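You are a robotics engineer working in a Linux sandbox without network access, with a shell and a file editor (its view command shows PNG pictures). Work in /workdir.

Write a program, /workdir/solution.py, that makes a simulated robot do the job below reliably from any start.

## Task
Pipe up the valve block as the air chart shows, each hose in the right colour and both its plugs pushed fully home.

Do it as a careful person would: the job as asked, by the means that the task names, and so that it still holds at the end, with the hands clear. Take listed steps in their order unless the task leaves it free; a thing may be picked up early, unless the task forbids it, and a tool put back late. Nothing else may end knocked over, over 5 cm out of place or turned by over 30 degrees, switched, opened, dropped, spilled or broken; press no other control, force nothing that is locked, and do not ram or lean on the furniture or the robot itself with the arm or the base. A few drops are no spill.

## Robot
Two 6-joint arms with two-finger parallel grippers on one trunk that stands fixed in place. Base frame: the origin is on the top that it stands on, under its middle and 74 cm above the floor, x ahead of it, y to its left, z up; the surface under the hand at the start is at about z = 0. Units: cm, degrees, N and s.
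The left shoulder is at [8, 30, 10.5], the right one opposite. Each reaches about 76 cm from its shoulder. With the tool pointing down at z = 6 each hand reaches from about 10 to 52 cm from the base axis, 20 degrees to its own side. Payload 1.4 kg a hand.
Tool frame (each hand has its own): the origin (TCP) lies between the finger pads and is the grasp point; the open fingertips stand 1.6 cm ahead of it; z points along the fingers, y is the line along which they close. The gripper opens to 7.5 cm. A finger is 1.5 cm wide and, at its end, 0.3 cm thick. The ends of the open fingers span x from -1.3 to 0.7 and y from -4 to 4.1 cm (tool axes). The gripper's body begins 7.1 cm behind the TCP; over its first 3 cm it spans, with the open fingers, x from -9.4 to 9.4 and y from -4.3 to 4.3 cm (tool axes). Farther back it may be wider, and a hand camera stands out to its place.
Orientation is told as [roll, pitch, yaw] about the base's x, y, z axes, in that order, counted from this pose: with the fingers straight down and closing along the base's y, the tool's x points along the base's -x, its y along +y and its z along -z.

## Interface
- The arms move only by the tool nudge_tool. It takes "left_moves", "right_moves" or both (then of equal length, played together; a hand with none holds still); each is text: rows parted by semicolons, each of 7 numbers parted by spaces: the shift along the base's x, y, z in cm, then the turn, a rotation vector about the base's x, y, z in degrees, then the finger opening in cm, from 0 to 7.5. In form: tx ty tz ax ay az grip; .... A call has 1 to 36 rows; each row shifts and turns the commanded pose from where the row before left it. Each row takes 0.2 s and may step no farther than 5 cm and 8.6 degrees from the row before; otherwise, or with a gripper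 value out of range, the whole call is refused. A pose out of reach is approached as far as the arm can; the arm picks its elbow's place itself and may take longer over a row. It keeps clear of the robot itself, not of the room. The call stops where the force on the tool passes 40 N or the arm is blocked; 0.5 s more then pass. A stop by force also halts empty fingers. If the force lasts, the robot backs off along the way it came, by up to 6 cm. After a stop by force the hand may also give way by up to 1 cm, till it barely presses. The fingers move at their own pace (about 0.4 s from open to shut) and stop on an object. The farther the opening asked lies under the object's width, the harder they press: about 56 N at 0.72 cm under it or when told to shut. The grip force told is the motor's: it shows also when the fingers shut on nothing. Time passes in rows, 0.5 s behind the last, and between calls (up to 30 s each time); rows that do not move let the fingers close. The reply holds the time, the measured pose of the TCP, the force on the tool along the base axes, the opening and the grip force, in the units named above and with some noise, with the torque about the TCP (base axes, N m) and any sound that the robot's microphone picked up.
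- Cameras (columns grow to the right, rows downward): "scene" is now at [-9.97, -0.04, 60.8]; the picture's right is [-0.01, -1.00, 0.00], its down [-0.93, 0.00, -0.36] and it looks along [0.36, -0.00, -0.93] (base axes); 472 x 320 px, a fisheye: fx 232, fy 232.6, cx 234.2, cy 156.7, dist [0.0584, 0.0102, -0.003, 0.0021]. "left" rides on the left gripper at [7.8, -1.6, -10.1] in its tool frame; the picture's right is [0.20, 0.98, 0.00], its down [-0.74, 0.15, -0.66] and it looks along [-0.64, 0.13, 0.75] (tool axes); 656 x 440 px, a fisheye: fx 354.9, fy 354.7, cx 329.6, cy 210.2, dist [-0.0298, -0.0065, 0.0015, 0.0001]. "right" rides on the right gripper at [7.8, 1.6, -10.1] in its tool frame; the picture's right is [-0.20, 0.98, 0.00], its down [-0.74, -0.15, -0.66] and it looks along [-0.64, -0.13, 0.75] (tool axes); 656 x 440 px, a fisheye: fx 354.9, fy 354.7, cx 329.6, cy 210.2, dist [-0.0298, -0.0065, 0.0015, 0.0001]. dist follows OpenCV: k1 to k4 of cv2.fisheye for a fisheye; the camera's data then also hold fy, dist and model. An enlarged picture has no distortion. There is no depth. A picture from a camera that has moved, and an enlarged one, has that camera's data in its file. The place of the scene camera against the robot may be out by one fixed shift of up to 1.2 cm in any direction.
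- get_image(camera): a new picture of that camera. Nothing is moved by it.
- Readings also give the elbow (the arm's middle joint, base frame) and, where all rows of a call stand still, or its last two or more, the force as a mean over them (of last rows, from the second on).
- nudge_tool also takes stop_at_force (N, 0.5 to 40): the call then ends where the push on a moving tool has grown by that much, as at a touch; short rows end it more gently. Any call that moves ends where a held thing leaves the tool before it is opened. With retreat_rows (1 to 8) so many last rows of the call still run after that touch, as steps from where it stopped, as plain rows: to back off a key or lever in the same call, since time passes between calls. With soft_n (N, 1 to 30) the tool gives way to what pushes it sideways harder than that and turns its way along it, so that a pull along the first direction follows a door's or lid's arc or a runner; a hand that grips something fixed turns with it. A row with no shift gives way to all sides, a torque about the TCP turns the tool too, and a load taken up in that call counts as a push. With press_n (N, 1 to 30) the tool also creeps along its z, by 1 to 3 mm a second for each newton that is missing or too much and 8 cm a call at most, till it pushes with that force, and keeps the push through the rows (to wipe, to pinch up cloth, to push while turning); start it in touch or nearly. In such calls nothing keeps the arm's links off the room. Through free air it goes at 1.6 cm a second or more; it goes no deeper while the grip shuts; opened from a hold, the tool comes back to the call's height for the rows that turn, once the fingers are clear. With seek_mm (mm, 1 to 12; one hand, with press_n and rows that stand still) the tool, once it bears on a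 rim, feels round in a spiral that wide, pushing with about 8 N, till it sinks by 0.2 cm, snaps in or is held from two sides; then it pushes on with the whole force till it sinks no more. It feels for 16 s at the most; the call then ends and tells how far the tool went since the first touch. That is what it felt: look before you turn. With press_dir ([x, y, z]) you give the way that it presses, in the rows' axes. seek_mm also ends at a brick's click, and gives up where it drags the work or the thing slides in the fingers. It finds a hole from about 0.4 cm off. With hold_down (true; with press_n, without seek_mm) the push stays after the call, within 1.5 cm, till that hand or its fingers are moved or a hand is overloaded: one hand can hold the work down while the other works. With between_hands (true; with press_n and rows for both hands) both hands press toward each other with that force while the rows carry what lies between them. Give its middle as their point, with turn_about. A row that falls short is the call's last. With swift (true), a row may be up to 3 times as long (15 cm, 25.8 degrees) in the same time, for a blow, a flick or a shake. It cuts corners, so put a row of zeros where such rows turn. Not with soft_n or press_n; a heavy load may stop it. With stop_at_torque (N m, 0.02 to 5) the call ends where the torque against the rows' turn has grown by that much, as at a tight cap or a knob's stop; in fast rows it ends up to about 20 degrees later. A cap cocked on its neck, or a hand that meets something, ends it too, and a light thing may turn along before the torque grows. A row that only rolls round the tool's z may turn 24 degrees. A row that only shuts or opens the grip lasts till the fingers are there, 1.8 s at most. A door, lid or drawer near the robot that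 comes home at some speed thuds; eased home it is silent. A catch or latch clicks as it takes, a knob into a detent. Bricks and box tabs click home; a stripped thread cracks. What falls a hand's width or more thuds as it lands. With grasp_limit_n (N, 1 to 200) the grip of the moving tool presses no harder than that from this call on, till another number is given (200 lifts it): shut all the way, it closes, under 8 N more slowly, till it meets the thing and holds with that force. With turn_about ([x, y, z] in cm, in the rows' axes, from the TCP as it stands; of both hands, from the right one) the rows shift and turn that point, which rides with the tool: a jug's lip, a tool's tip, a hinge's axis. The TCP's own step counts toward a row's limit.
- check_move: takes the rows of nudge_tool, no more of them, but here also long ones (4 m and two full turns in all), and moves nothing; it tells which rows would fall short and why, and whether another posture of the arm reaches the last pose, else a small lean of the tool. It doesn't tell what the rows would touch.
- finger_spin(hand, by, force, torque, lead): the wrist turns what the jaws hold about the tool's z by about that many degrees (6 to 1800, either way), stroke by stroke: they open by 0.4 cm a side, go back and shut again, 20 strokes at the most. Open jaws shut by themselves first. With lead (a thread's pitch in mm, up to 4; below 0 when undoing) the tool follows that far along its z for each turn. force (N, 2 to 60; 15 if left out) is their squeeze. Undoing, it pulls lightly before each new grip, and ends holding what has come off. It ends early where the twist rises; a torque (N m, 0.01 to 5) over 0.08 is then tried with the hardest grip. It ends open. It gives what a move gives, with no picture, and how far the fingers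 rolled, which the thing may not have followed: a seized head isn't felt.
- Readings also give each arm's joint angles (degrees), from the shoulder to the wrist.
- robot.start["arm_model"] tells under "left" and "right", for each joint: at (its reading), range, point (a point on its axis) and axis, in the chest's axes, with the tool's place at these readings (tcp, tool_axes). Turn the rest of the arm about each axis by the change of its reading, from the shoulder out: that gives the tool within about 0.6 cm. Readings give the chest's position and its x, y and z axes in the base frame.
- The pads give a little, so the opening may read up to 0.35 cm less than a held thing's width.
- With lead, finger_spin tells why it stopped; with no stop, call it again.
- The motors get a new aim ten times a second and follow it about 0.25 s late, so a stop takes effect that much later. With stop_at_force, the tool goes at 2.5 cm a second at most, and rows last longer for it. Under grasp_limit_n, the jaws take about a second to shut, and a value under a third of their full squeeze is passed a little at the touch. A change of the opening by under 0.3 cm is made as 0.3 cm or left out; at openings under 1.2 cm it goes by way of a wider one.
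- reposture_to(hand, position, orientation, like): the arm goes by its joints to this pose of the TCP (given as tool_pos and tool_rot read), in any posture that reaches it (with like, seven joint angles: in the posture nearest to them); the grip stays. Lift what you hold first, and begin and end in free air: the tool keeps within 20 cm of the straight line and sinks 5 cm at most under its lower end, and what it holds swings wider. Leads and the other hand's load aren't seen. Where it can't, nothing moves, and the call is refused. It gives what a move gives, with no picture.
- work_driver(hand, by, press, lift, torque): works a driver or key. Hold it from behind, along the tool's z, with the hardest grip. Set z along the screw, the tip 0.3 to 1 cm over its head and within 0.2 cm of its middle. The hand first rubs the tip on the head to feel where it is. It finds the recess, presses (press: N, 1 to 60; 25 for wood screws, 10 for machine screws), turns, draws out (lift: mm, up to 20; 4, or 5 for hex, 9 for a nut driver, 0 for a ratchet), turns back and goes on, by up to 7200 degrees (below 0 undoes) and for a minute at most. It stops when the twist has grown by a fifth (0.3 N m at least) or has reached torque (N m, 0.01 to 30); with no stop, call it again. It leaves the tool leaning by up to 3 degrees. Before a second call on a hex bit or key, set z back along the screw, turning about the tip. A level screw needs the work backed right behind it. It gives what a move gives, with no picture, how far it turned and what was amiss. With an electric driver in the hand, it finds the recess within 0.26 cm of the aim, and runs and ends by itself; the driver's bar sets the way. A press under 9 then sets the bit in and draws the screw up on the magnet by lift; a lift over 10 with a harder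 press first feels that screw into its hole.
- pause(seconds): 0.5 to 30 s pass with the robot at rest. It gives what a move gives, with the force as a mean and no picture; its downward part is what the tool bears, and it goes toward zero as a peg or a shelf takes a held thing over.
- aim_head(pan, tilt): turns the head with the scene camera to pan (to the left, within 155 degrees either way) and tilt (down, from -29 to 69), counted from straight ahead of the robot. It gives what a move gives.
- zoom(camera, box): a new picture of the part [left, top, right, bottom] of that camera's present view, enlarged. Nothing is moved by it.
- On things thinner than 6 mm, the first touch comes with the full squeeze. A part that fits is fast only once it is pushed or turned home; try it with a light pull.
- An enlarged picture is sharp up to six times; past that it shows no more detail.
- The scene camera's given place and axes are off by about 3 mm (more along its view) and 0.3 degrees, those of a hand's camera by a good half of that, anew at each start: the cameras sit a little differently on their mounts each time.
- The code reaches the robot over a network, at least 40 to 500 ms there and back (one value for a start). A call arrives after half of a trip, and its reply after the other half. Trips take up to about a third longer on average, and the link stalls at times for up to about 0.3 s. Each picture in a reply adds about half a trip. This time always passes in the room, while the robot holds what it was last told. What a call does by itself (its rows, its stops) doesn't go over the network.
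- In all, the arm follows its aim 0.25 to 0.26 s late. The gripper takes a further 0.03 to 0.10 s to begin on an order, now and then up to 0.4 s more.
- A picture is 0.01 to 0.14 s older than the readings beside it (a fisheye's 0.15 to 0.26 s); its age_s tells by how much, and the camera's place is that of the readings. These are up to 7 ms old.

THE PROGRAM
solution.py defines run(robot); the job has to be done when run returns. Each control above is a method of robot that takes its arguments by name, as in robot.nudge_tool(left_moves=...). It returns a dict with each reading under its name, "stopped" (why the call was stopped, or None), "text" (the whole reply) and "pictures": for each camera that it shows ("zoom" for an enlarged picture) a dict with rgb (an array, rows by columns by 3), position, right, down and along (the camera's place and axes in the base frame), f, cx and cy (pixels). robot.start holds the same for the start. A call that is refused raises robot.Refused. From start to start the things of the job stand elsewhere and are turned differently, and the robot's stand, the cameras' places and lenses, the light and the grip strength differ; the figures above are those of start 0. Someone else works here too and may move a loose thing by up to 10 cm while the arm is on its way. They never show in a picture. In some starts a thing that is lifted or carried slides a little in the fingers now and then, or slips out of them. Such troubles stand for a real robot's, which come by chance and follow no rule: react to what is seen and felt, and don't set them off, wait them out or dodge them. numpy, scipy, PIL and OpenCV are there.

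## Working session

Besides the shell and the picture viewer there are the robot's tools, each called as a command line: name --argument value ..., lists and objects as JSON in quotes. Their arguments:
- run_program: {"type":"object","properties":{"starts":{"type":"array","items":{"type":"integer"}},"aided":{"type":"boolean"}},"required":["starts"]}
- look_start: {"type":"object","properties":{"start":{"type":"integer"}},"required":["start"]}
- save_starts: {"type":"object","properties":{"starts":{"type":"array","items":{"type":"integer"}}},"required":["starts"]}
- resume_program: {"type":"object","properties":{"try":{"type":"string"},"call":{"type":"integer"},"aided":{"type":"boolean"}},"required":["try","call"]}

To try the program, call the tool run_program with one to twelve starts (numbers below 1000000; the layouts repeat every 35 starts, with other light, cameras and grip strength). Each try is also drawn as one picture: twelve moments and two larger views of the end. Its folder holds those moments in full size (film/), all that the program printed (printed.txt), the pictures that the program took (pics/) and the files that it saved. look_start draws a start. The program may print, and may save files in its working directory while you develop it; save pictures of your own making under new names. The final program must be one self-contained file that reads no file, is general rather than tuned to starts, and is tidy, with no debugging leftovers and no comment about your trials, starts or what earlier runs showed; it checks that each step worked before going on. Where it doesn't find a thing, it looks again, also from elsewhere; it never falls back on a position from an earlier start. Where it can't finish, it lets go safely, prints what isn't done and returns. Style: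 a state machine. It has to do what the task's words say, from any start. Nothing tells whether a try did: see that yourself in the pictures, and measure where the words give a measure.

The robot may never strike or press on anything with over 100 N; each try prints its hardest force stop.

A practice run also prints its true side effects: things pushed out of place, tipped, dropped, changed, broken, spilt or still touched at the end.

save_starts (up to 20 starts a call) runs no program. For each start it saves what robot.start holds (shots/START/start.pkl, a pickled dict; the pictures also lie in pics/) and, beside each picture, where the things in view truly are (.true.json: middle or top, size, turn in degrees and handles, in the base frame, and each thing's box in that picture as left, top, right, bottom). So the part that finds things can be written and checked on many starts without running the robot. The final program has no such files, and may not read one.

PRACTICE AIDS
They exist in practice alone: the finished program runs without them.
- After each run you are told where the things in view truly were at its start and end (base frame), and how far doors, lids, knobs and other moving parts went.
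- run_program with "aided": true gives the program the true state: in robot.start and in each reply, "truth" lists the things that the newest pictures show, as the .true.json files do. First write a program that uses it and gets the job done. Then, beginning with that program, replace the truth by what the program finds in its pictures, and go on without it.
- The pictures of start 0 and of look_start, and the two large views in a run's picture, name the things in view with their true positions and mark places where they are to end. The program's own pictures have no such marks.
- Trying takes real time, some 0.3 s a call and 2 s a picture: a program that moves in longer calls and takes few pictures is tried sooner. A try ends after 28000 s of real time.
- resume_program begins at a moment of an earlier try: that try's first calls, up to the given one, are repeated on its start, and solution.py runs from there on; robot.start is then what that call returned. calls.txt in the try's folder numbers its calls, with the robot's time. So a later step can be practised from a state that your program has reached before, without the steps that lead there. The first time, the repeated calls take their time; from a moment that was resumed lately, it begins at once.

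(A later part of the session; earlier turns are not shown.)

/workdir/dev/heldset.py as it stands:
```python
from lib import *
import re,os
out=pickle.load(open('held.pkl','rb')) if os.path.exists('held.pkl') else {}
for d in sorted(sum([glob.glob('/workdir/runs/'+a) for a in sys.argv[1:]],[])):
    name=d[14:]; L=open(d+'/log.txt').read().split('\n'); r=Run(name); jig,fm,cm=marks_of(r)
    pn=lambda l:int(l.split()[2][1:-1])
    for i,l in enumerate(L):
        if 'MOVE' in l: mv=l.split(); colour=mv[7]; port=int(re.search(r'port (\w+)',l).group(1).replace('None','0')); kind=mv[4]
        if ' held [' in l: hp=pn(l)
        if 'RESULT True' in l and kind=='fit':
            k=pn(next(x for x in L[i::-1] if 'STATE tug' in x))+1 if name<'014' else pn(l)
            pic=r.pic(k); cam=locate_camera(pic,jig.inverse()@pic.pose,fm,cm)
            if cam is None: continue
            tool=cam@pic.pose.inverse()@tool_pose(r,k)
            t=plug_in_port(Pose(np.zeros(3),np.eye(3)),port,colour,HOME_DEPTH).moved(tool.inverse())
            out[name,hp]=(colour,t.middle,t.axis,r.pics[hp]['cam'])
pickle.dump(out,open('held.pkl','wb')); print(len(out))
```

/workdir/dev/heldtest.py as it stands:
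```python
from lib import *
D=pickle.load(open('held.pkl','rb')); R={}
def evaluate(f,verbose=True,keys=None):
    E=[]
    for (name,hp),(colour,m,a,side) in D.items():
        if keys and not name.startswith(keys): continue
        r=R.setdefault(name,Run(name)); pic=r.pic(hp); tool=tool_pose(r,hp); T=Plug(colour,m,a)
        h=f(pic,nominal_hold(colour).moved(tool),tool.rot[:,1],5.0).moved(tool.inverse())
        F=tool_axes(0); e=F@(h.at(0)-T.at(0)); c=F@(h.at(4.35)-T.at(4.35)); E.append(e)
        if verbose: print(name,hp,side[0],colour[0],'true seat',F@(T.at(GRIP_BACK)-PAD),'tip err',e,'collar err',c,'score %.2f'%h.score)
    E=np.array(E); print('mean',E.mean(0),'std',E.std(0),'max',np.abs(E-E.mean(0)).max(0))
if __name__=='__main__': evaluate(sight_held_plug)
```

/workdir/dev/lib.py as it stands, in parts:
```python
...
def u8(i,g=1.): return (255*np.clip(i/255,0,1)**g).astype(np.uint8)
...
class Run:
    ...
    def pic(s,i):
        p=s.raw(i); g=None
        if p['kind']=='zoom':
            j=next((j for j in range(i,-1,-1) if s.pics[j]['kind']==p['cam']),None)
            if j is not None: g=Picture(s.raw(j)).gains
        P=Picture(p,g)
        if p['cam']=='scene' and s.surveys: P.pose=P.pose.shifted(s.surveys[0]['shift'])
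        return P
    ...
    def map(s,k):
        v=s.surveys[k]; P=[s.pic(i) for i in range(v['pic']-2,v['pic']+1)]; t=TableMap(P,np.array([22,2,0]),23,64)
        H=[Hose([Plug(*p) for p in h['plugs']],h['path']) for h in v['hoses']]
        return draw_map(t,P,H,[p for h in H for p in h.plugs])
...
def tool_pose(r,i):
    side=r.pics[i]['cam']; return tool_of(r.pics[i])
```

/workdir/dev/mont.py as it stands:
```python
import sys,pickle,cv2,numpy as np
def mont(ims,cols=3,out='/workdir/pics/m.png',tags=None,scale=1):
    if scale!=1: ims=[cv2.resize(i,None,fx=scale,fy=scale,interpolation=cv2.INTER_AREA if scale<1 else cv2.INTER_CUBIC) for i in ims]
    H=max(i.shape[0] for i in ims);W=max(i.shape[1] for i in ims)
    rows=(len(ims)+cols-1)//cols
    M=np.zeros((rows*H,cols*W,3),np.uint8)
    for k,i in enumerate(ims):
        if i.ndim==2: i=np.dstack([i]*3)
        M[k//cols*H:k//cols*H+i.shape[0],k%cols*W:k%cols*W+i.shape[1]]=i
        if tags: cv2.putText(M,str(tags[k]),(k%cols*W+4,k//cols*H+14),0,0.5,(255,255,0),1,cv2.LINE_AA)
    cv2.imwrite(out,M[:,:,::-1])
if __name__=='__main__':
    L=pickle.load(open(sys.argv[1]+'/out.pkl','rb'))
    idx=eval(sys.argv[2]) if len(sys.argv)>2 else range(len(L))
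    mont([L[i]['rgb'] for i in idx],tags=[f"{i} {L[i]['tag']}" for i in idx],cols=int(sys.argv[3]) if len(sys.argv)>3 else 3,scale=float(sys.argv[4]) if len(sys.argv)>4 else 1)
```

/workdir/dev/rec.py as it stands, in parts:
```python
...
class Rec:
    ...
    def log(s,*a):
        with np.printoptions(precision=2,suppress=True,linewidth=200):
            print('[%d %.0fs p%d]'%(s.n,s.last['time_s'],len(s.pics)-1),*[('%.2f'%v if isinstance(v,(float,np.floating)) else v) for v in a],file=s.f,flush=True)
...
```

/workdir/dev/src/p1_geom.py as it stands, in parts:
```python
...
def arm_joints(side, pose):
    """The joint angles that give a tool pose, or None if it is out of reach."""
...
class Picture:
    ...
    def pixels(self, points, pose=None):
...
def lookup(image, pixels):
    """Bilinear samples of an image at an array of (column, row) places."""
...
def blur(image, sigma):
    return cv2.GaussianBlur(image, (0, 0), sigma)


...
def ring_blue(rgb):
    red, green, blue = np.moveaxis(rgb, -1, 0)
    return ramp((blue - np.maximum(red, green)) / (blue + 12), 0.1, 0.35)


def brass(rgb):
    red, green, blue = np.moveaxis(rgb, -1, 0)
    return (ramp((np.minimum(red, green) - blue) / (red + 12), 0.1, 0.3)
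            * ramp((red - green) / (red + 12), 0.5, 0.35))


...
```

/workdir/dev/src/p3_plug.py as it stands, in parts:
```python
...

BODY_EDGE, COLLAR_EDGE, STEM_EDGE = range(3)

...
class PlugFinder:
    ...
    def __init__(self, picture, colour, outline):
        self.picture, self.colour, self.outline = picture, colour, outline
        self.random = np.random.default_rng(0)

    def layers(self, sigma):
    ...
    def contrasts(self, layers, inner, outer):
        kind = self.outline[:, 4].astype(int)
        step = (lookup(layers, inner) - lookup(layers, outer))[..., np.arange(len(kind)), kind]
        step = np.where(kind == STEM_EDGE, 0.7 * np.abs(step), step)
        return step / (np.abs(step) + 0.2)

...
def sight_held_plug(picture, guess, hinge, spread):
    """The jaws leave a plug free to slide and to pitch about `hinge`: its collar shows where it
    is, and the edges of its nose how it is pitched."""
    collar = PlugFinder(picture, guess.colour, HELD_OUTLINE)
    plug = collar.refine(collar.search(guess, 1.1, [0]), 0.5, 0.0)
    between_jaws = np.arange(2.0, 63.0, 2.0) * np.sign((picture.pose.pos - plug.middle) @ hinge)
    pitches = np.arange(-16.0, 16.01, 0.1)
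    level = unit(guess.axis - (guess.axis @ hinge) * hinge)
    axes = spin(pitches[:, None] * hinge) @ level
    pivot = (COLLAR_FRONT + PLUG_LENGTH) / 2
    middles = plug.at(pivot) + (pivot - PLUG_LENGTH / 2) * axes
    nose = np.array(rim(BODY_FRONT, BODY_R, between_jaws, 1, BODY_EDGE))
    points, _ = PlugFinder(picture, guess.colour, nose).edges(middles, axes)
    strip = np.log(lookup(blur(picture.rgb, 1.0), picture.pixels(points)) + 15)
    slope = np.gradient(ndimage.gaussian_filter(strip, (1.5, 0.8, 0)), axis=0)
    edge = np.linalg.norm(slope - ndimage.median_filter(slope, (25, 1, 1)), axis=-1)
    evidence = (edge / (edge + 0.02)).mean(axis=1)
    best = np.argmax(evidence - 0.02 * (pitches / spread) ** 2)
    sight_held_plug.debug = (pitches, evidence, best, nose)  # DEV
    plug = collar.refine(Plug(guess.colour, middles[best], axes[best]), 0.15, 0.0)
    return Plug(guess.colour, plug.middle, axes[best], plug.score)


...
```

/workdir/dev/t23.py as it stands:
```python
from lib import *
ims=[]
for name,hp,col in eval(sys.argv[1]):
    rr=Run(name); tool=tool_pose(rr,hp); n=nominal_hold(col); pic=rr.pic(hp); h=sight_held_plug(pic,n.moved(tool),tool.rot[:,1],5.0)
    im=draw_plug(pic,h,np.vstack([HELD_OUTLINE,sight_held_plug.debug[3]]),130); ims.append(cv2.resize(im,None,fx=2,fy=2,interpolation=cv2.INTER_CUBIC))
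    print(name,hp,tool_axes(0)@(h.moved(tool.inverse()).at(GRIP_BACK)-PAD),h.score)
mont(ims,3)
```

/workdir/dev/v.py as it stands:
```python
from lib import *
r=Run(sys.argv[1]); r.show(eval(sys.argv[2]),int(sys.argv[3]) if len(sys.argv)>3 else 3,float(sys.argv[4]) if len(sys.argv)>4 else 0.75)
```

View /workdir/pics/m.png

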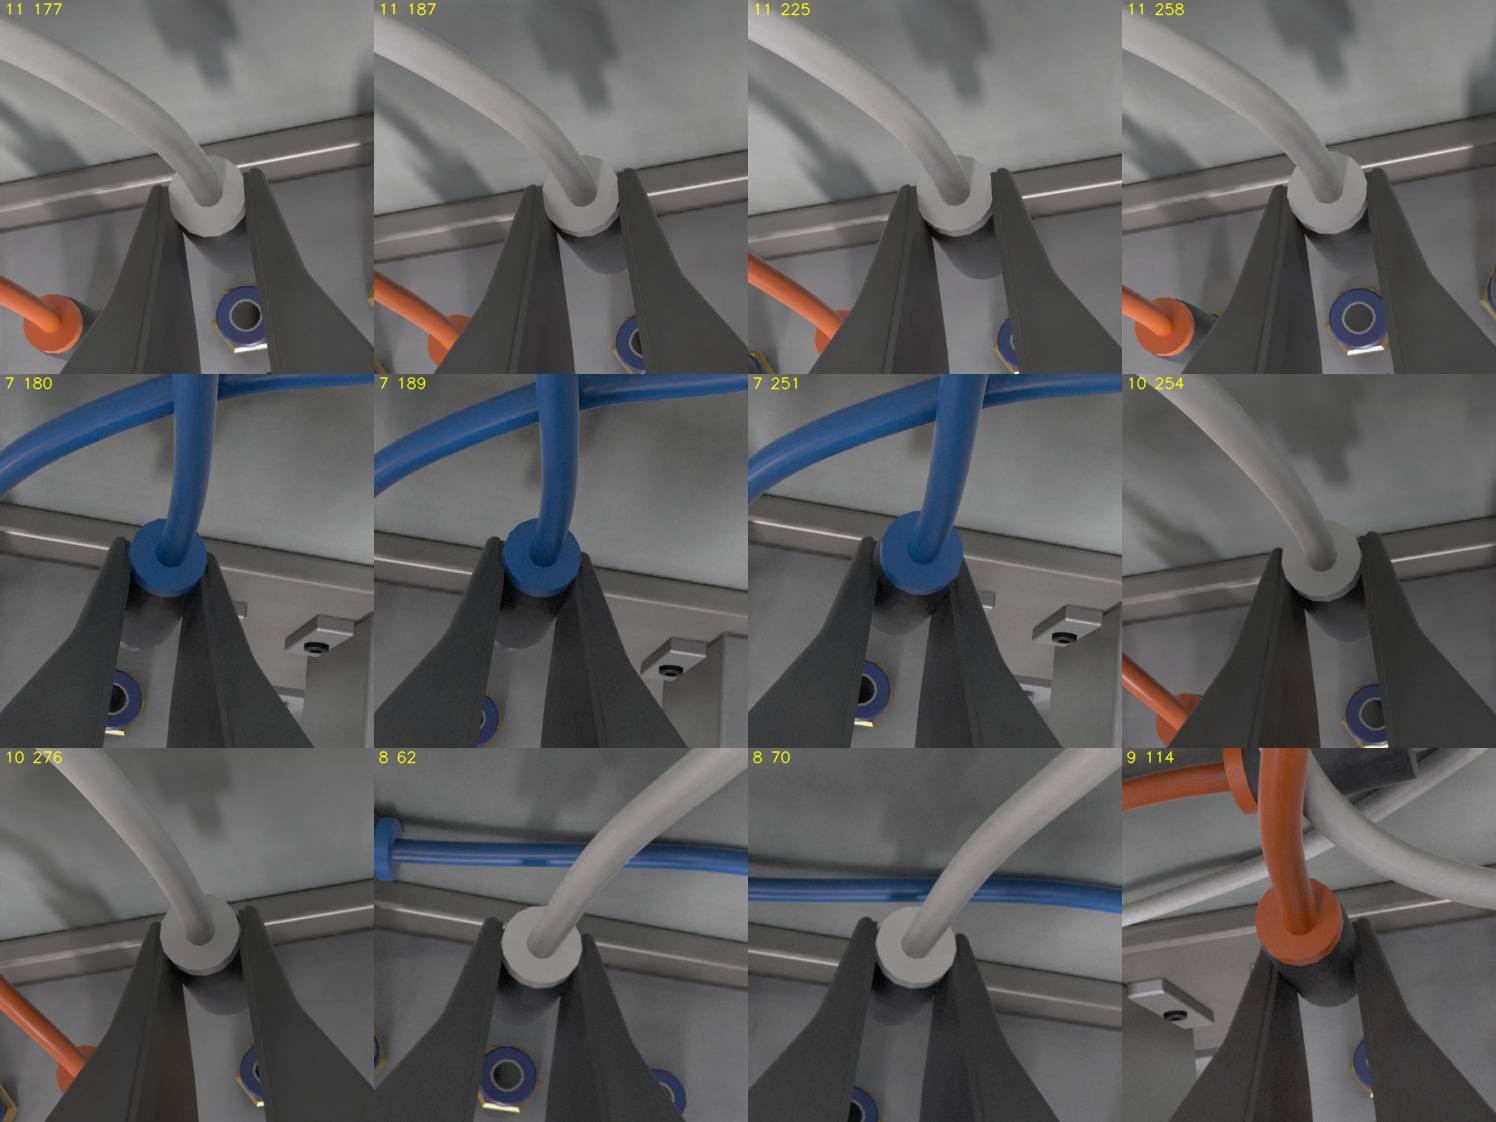

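```bash
cd /workdir/runs; awk '{n=substr($1,2)+0} n>=432&&n<=446 || n>=623&&n<=636' 014_start7/log.txt | grep -v "bear" | cut -c1-190; cd ../dev;  python v.py 014_start7 "[194,195,196,256,257,258]" 3 0.75
```

```text
[432 815s p193]    . left n 3 [33.3, 13.24, 5.36] [-0.4, -33.0, 0.5] F [-1.74, 0.85, -0.42] w 1.16  
[433 815s p194]    tip [-0.24  0.01  0.12] tilt [ 0.   -2.44 -0.09] tool [-0.09 34.74  0.08]
[433 815s p194] STATE push
[434 817s p194]    . left n 3 [33.7, 13.28, 5.35] [-0.4, -32.9, 0.4] F [-2.36, 1.02, -0.47] w 1.16  
[435 819s p194]    . left n 5 [33.82, 13.1, 5.34] [-0.2, -33.1, 0.2] F [-2.57, 1.08, -0.95] w 1.16  
[436 821s p194]    . left n 5 [34.02, 13.16, 5.38] [-0.1, -33.4, 0.4] F [-5.04, 2.21, -3.31] w 1.16  
[437 823s p194]    . left n 5 [34.27, 13.19, 5.34] [0.0, -33.6, 0.4] F [-8.49, 0.66, -1.8] w 1.16  
[438 825s p194]    . left n 5 [34.65, 13.14, 5.41] [0.1, -33.8, 0.6] F [-12.72, 2.69, -3.64] w 1.16  
[439 825s p195]    tip [0.9  0.02 0.05] tilt [ 0.   -2.65 -0.1 ] tool [-0.06 34.95  0.86]
[440 828s p195]    . left n 5 [34.78, 13.25, 5.4] [0.0, -33.5, 0.4] F [-19.21, 0.57, 5.92] w 1.16  
[441 830s p195]    . left n 4 [34.84, 13.24, 5.42] [0.1, -33.5, 0.3] F [-19.77, 0.73, 5.23] w 1.16  
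[442 831s p195]    . left n 4 [34.89, 13.2, 5.44] [0.2, -33.5, 0.2] F [-21.49, 2.85, 4.65] w 1.16  
[443 833s p195]    . left n 4 [34.94, 13.2, 5.46] [0.2, -33.6, 0.2] F [-21.01, 2.25, 3.85] w 1.16  
[444 837s p195]    . left n 17 [34.54, 13.17, 5.33] [0.3, -32.9, -0.5] F [-0.32, 0.15, -0.43] w 1.16  
[445 837s p196]    tip [1.03 0.01 0.05] tilt [ 0.   -2.25 -0.7 ] tool [-0.67 34.55  0.83]
[445 837s p196] RESULT False 1.03
[446 840s p196]    . left n 4 [34.34, 13.07, 5.33] [-0.1, -33.0, -0.2] F [5.02, -1.17, -2.59] w 1.16  
[623 1151s p255]    . left n 3 [33.83, 13.23, 5.41] [-0.5, -36.9, 0.3] F [-0.65, 0.05, 0.13] w 1.20  
[624 1151s p256]    tip [-0.46 -0.03  0.17] tilt [ 0.   -0.03 -0.3 ] tool [-0.3  38.63  0.06]
[624 1151s p256] STATE push
[625 1154s p256]    . left n 4 [34.26, 13.28, 5.21] [-0.1, -36.5, 0.0] F [-3.96, 1.42, 0.67] w 1.20  
[626 1156s p256]    . left n 4 [34.51, 13.22, 5.32] [-0.2, -37.0, 0.3] F [-3.88, 1.79, -1.03] w 1.20  
[627 1157s p256]    . left n 5 [34.71, 13.21, 5.35] [-0.3, -37.1, 0.5] F [-6.22, 0.96, -2.63] w 1.20  
[628 1159s p256]    . left n 5 [35.22, 13.21, 5.36] [-0.6, -37.6, 0.8] F [-8.18, 0.57, -3.0] w 1.20  
[629 1161s p256]    . left n 5 [35.51, 13.24, 5.4] [-0.1, -37.2, 0.4] F [-15.77, 1.57, 0.7] w 1.20  
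[630 1161s p257]    tip [ 0.96 -0.01  0.05] tilt [ 0.    0.23 -0.48] tool [-0.48 38.37  0.67]
[631 1164s p257]    . left n 5 [35.63, 13.25, 5.45] [-0.2, -36.8, 0.3] F [-19.06, 0.85, 2.4] w 1.20  
[632 1166s p257]    . left n 4 [36.03, 13.22, 5.44] [-0.6, -37.4, 0.9] F [-17.29, 1.52, -0.54] w 1.20  ['heard: snap']
[633 1167s p257]    . left n 4 [36.07, 13.24, 5.42] [-0.5, -37.2, 0.9] F [-24.22, 1.82, 5.05] w 1.16  
[634 1171s p257]    . left n 14 [35.74, 13.23, 5.32] [-0.7, -36.5, 0.4] F [0.45, -1.92, -0.38] w 1.16  
[635 1171s p258]    tip [ 1.43 -0.02  0.05] tilt [ 0.    0.48 -0.47] tool [-0.47 38.12 -0.06]
[635 1171s p258] RESULT True 1.43
[635 1171s p258] STATE release
[636 1174s p258]    . left n 2 [35.82, 13.22, 5.37] [-0.8, -36.7, 0.5] F [0.15, 0.04, -0.74] w 2.76  
```

View /workdir/pics/m.png

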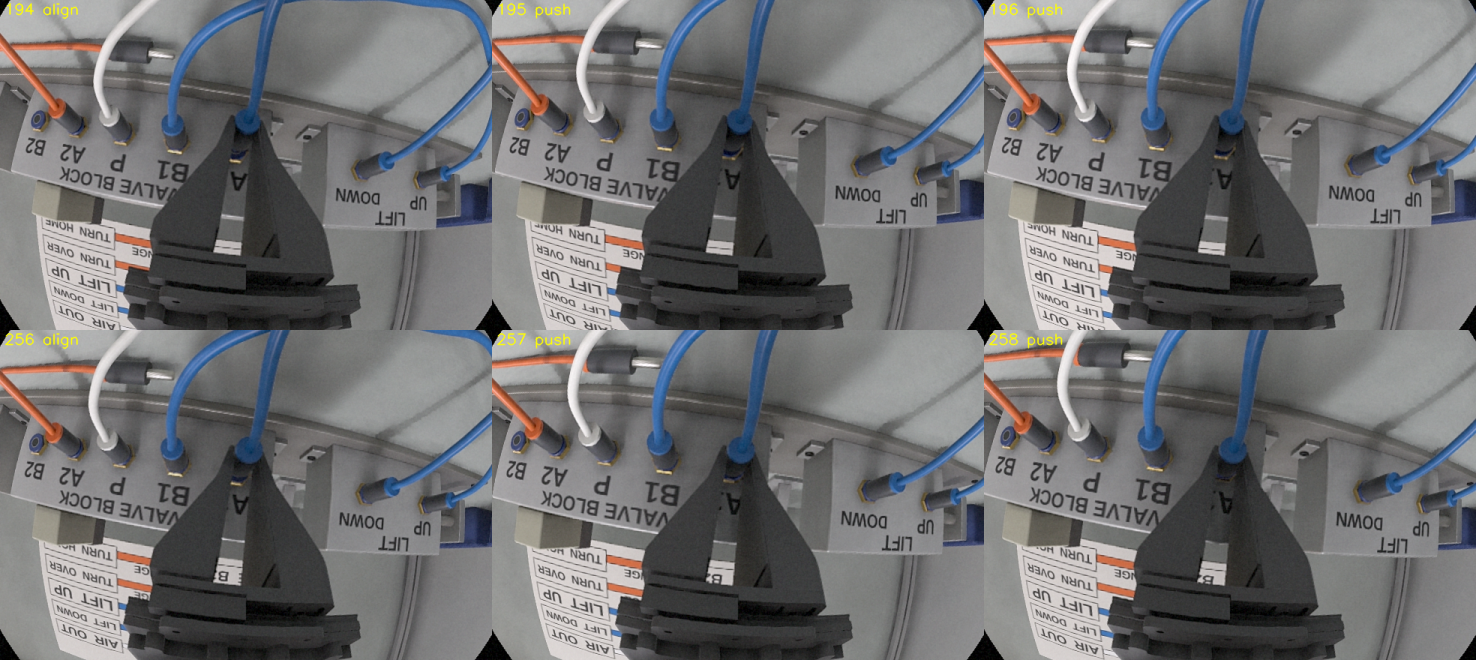

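```bash
cd /workdir/dev; time python heldset.py '014*' && python - <<'E' 2>&1 | tail -50
from heldtest import *
evaluate(sight_held_plug,verbose=False,keys='014')
import heldtest
W={k:v for k,v in D.items() if v[0]=='white'}
D.clear(); D.update(W); evaluate(sight_held_plug)
E
python t23.py "[('014_start11',i,'white') for i in (177,187,225,258,267,276)]"
```

```text
109
mean [-0.09  0.03  0.04] std [0.08 0.04 0.04] max [0.23 0.09 0.12]
013_start0 227 r w true seat [ 0.2   0.06 -0.34] tip err [-0.09  0.03  0.07] collar err [-0.09 -0.01  0.06] score 0.57
013_start0 280 r w true seat [ 0.01  0.01 -0.03] tip err [0.   0.06 0.04] collar err [0.01 0.06 0.11] score 0.57
013_start2 72 r w true seat [-0.36 -0.09 -0.78] tip err [-0.18  0.09  0.01] collar err [-0.18  0.02  0.18] score 0.51
013_start2 252 r w true seat [-0.11 -0.15 -0.14] tip err [ 0.09  0.05 -0.  ] collar err [0.09 0.02 0.03] score 0.55
014_start1 107 r w true seat [ 0.18  0.14 -0.22] tip err [-0.04  0.07  0.1 ] collar err [-0.04  0.09  0.15] score 0.55
014_start1 193 r w true seat [ 0.1   0.19 -0.33] tip err [0.01 0.05 0.04] collar err [0.01 0.02 0.09] score 0.53
014_start1 213 r w true seat [ 0.08  0.15 -0.48] tip err [0.01 0.07 0.03] collar err [0.01 0.08 0.05] score 0.51
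014_start10 276 r w true seat [ 0.17  0.08 -0.16] tip err [-0.06  0.03  0.02] collar err [-0.06 -0.    0.06] score 0.49
014_start10 310 r w true seat [-0.29  0.09 -0.15] tip err [0.05 0.06 0.07] collar err [0.05 0.02 0.11] score 0.49
014_start11 141 r w true seat [-0.02  0.12 -0.02] tip err [ 0.07  0.04 -0.02] collar err [0.06 0.04 0.05] score 0.54
014_start11 276 r w true seat [ 0.01  0.13 -0.06] tip err [0.03 0.06 0.03] collar err [0.03 0.01 0.07] score 0.48
014_start4 131 r w true seat [-0.15  0.21 -0.46] tip err [-0.02  0.04  0.08] collar err [-0.02 -0.01  0.12] score 0.50
014_start4 247 r w true seat [ 0.41  0.13 -0.04] tip err [0.11 0.05 0.  ] collar err [0.1  0.07 0.07] score 0.51
014_start5 69 r w true seat [-0.08  0.02 -0.3 ] tip err [-0.06  0.02 -0.01] collar err [-0.06  0.    0.04] score 0.57
014_start5 88 r w true seat [-0.05  0.02 -0.25] tip err [-0.06  0.01 -0.02] collar err [-0.06  0.02  0.05] score 0.56
014_start6 123 r w true seat [-0.26  0.09 -0.08] tip err [-0.07  0.11  0.06] collar err [-0.07  0.05  0.08] score 0.56
014_start7 160 l w true seat [ 0.1  -0.24 -0.32] tip err [-0.16 -0.04  0.07] collar err [-0.16 -0.01  0.1 ] score 0.62
014_start7 277 r w true seat [-0.02 -0.05 -0.18] tip err [-0.2   0.1   0.08] collar err [-0.2   0.11  0.09] score 0.55
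014_start7 324 r w true seat [-0.1   0.   -0.08] tip err [-0.1   0.1   0.04] collar err [-0.1   0.08  0.06] score 0.53
014_start7 355 r w true seat [-0.06 -0.03 -0.05] tip err [-0.06  0.06  0.09] collar err [-0.06  0.04  0.11] score 0.53
014_start7 387 r w true seat [-0.06 -0.01 -0.12] tip err [-0.17  0.09  0.09] collar err [-0.17  0.08  0.1 ] score 0.53
014_start8 70 l w true seat [ 0.1  -0.24  0.03] tip err [-0.08  0.03  0.06] collar err [-0.08  0.04  0.06] score 0.57
014_start9 68 l w true seat [-0.07  0.26 -0.12] tip err [-0.06  0.01  0.02] collar err [-0.06  0.03  0.03] score 0.57
mean [-0.05  0.05  0.04] std [0.08 0.03 0.04] max [0.15 0.09 0.07]
014_start11 177 [0.21 0.16 0.08] 0.41292256116867065
014_start11 187 [ 0.77  0.03 -0.17] 0.4559483528137207
014_start11 225 [ 0.79  0.07 -0.13] 0.4461468756198883
014_start11 258 [-0.15  0.19  0.19] 0.4746432900428772
014_start11 267 [ 0.34  0.09 -0.09] 0.45305293798446655
014_start11 276 [ 0.04  0.15 -0.  ] 0.4751296043395996
real	0m20.447s
user	0m20.401s
sys	0m0.192s
```

View /workdir/pics/m.png

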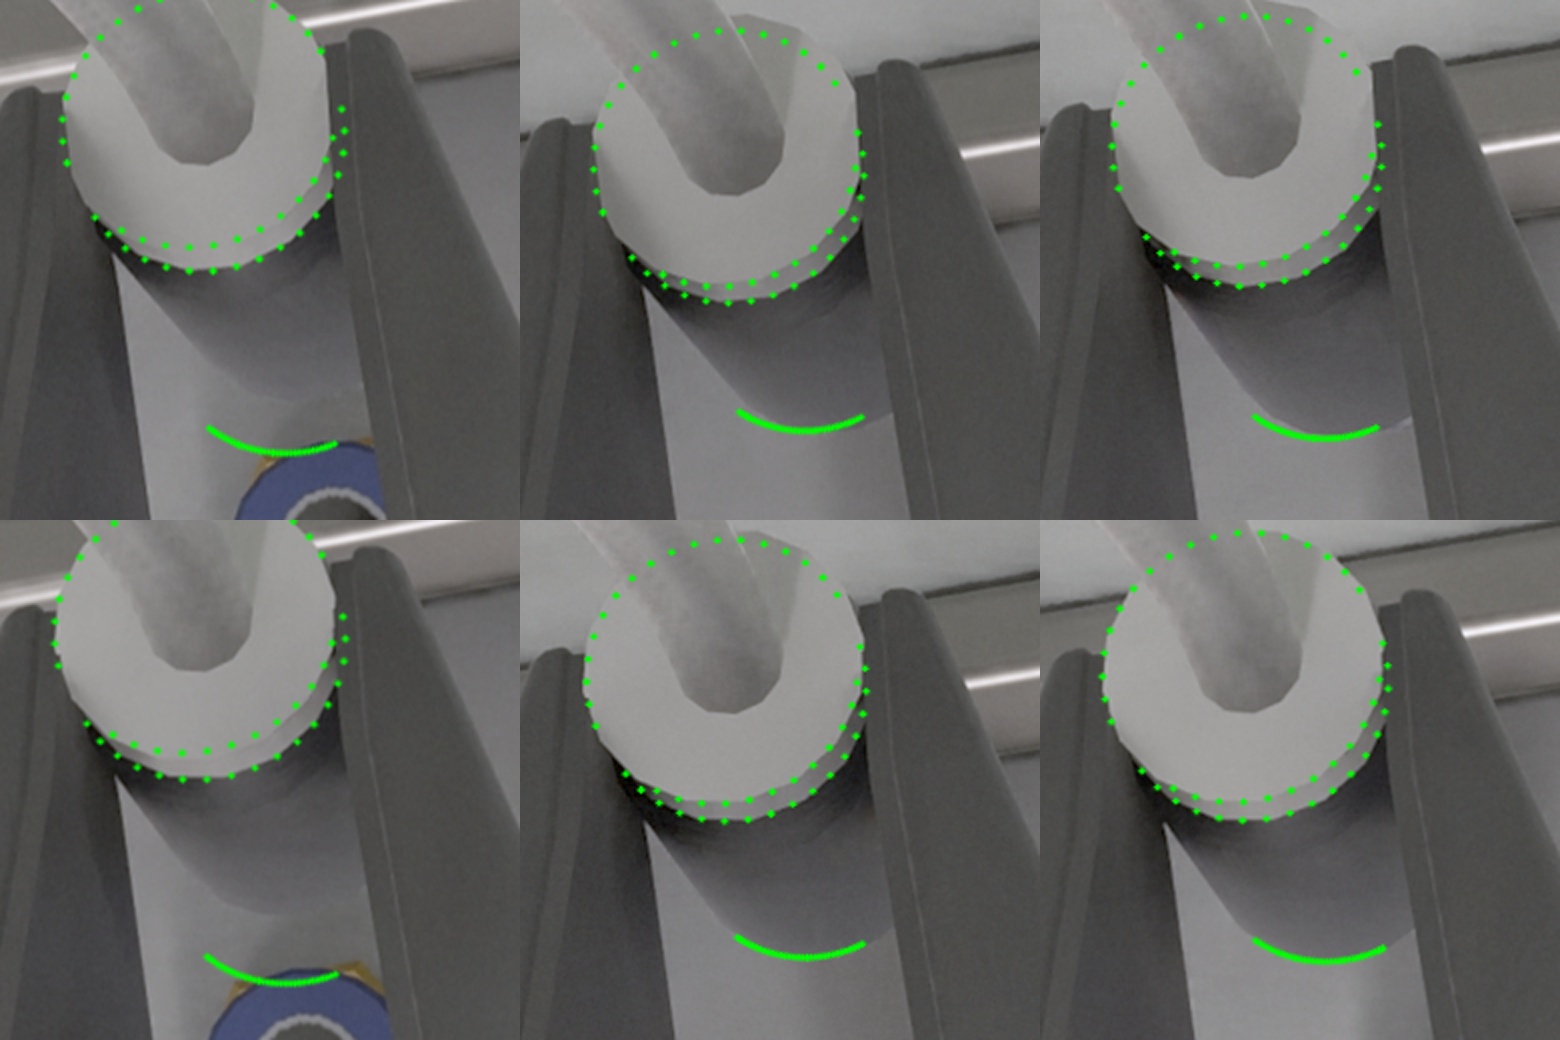

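```bash
cd /workdir/dev; python - <<'E'
import re
p='src/p3_plug.py'; s=open(p).read()
s=s.replace("BODY_EDGE, COLLAR_EDGE, STEM_EDGE = range(3)","BODY_EDGE, COLLAR_EDGE, ANY_EDGE = range(3)").replace("STEM_EDGE","ANY_EDGE")
s=s.replace('''        self.picture, self.colour, self.outline = picture, colour, outline
''','''        self.picture, self.colour, self.outline = picture, colour, outline
        self.kinds = np.where((colour == "white") & (np.abs(outline[:, 2] - 180) < 60), ANY_EDGE, outline[:, 4]).astype(int)
''')
s=s.replace('''        kind = self.outline[:, 4].astype(int)
        step = (lookup(layers, inner) - lookup(layers, outer))[..., np.arange(len(kind)), kind]
        step = np.where(kind == ANY_EDGE, 0.7 * np.abs(step), step)''','''        step = (lookup(layers, inner) - lookup(layers, outer))[..., np.arange(len(self.kinds)), self.kinds]
        step = np.where(self.kinds == ANY_EDGE, 0.7 * np.abs(step), step)''')
s=s.replace('''    strip = np.log(lookup(blur(picture.rgb, 1.0), picture.pixels(points)) + 15)
    slope = np.gradient(ndimage.gaussian_filter(strip, (1.5, 0.8, 0)), axis=0)
    edge = np.linalg.norm(slope - ndimage.median_filter(slope, (25, 1, 1)), axis=-1)
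''','''    strip = lookup(blur(picture.rgb, 1.0), picture.pixels(points))
    slope = np.gradient(ndimage.gaussian_filter(np.log(strip + 15), (1.5, 0.8, 0)), axis=0)
    edge = np.linalg.norm(slope - ndimage.median_filter(slope, (25, 1, 1)), axis=-1)
    edge[ndimage.maximum_filter(ring_blue(strip) + brass(strip), (15, 5)) > 0.6] = 0.0
''')
open(p,'w').write(s)
E
python - <<'E' 2>&1 | tail -50
from heldtest import *
evaluate(sight_held_plug,verbose=False,keys='014')
W={k:v for k,v in D.items() if v[0]=='white'}
D.clear(); D.update(W); evaluate(sight_held_plug,verbose=False)
E
python t23.py "[('014_start11',i,'white') for i in (177,187,225,258)]+[('014_start8',62,'white'),('014_start10',254,'white')]"
cd ../runs; awk '{n=substr($1,2)+0} n>=168&&n<=187' 014_start1/log.txt | grep -v "STATE\|port " | cut -c1-190
```

```text
mean [-0.1   0.03  0.04] std [0.08 0.04 0.04] max [0.24 0.09 0.12]
mean [-0.06  0.05  0.04] std [0.09 0.04 0.04] max [0.2  0.1  0.07]
014_start11 177 [ 0.21  0.14 -0.03] 0.48157796263694763
014_start11 187 [ 0.36  0.11 -0.07] 0.48574021458625793
014_start11 225 [ 0.43  0.13 -0.04] 0.5008493661880493
014_start11 258 [-0.01  0.16 -0.01] 0.5273526906967163
014_start8 62 [ 0.01 -0.23  0.09] 0.6193981170654297
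014_start10 254 [ 0.17  0.09 -0.1 ] 0.5062681436538696
[168 282s p77]   hose blue [3, (20.6, 32.5, 90, 0.81)] sure
[168 282s p77]   hose blue [(12.5, -4.1, -98, 1.0), (19.5, 33.7, 82, 0.47)] sure
[168 282s p77]   hose orange [5, 8] sure
[168 282s p77]   hose orange [(14.6, -42.1, -112, 0.85), (26.9, -5.9, 75, 0.83)] sure
[168 282s p77]   hose white [(22.5, -29.7, -83, 0.94), (9.7, 17.9, 120, 0.86)] sure
[168 282s p77]   TRUE b(18.4,33.2,0.7) b(19.7,32.0,0.6) b(36.8,4.0,4.5) b(11.6,-4.3,0.7) o(36.6,-4.0,4.5) o(26.0,-6.0,0.7) o(36.8,-23.0,4.5) o(13.9,-42.1,0.6) w(8.8,17.6,0.7) w(21.5,-29.5,0.
[169 296s p77]    . right n 36 [26.24, -14.71, 17.51] [0.2, -30.2, 36.7] F [0.3, 1.3, 1.6] w 2.82  
[170 301s p77]    . right n 21 [12.45, 15.88, 6.52] [0.4, -37.2, 118.4] F [0.4, 0.6, 1.6] w 2.82  
[171 301s p78] offset [-0.26 -2.16 -0.  ] 0.71
[172 301s p79] sight [ 9.05 15.99  0.58] 117.16 -0.04 0.53 moved [-0.41  0.28 -0.12]
[173 305s p79]    . right n 6 [9.74, 14.47, 3.4] [0.6, -35.5, 118.3] F [1.7, 1.9, -0.9] w 2.82 {'stop_at_force': 10} 
[174 305s p80] sight [ 9.09 16.2   0.45] 116.78 -0.04 0.53 moved [ 0.03  0.21 -0.12]
[175 307s p80]    . right n 3 [9.83, 14.49, 2.26] [-0.2, -36.0, 116.9] F [0.9, 0.1, 0.5] w 2.82 {'stop_at_force': 10} 
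[176 307s p81] sight [ 9.18 16.35  0.36] 116.11 -0.04 0.56 moved [ 0.09  0.15 -0.1 ]
[177 309s p81]    . right n 2 [9.88, 14.66, 1.93] [-0.3, -35.8, 116.3] F [-1.5, -2.0, 0.3] w 2.82 {'stop_at_force': 10} 
[178 309s p82] sight [ 9.19 16.31  0.33] 116.05 -0.04 0.57 moved [ 0.01 -0.03 -0.02]
[179 311s p82]    . right n 2 [9.9, 14.88, 2.07] [-0.4, -36.0, 116.3] F [-0.48, -2.68, 0.08] w 2.01  
[180 313s p82]    . right n 6 [9.86, 14.67, 1.56] [-0.1, -35.7, 116.1] F [-1.2, -1.4, -0.4] w 2.01 {'stop_at_force': 5} ["stopped in row 6 (right hand): the force on the tool changed by as m
[180 313s p82] at grip [ 0.14 -0.12  0.25]
[181 314s p82]    . right n 2 [9.87, 14.72, 1.52] [0.0, -35.6, 116.0] F [-0.35, -2.49, 0.4] w 1.19  
[182 317s p82]    . right n 25 [10.02, 14.62, 4.07] [-0.1, -34.7, 115.8] F [0.4, 1.7, 0.1] w 1.16 {'stop_at_force': 12} ["stopped in row 3 (right hand): the force on the tool changed by as m
[182 317s p82] SNAG stopped in row 3 (right hand): the force on the tool changed by as much as was asked; the commanded pose now lies on the row's line, as far along as the tool got
[183 319s p82]    . right n 9 [10.02, 14.58, 4.18] [-0.1, -34.4, 115.8] F [0.2, 1.7, 0.4] w 1.16 {'stop_at_force': 12} ["stopped in row 2 (right hand): the force on the tool changed by as mu
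[183 319s p82] SNAG stopped in row 2 (right hand): the force on the tool changed by as much as was asked; the commanded pose now lies on the row's line, as far along as the tool got
[184 320s p82]    . right n 9 [9.97, 14.41, 4.12] [0.1, -34.3, 115.8] F [0.4, 1.6, 0.7] w 1.16 {'stop_at_force': 12} ["stopped in row 2 (right hand): the force on the tool changed by as much
[184 320s p82] SNAG stopped in row 2 (right hand): the force on the tool changed by as much as was asked; the commanded pose now lies on the row's line, as far along as the tool got
[185 321s p82]    . right n 2 [10.01, 14.59, 4.11] [0.0, -34.7, 115.8] F [-0.1, 0.33, -0.01] w 2.75  
[186 323s p82]    . right n 4 [10.78, 13.56, 6.66] [-0.3, -35.6, 115.4] F [0.8, 2.6, -0.4] w 2.75  
[187 331s p82]    . right n 36 [26.89, -48.77, 18.53] [-0.1, -29.8, -41.2] F [-0.2, 0.9, -0.6] w 2.75  
```

View /workdir/pics/m.png

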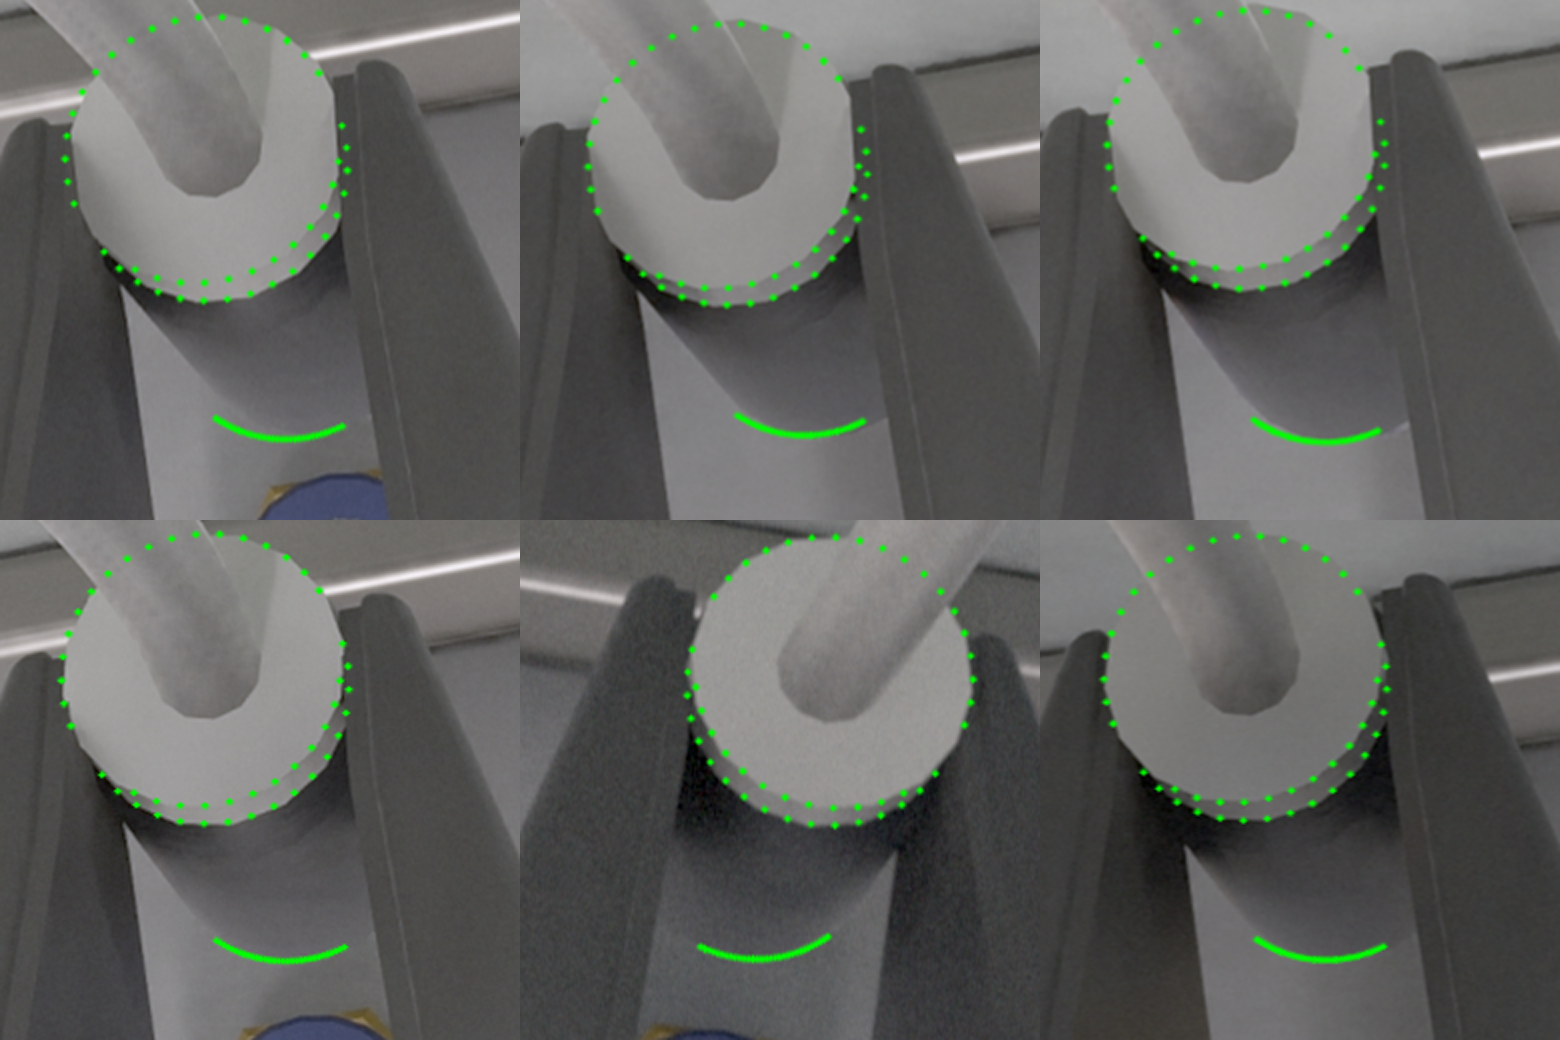

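```bash
cd /workdir/dev; python - <<'E'
from lib import *
r=Run('014_start1')
print([v['pic'] for v in r.surveys])
k=[v['pic'] for v in r.surveys].index(77)
a=r.map(k); b=r.map(k+1); c=u8(r.pic(78).rgb,0.7)
im=np.vstack([a,b,np.pad(c,((0,0),(0,a.shape[1]-c.shape[1]),(0,0)))])
cv2.imwrite('/workdir/pics/m.png',im[...,::-1])
for i in (82,): 
    t=tool_pose(r,i); print(arm_joints('right',t), r.pics[i]['read']['right_joint angles'], r.pics[i]['read']['right_elbow'], r.pics[i]['read']['left_elbow'],r.pics[i]['read']['left_joint angles'])
E
ls ../runs/014_start1/film; grep -n "stopped in row" ../runs/014_start1/calls.txt | head
```

```text
[10, 30, 58, 77, 88, 101, 126, 134, 141, 167, 187, 207, 231, 238, 257]
[ 80.52  24.32 103.36  21.82  70.26 -30.26] [80.5, 24.2, 0.0, 103.4, 22.0, 70.3, -30.3] [8.08, -17.39, 34.6] [1.69, 34.4, 36.6] [-134.5, 9.1, 0.0, 81.8, 58.9, 90.5, 0.5]
00_0s.png
01_50s.png
02_73s.png
03_125s.png
04_182s.png
05_265s.png
06_331s.png
07_467s.png
08_647s.png
09_850s.png
10_953s.png
11_1108s.png
```

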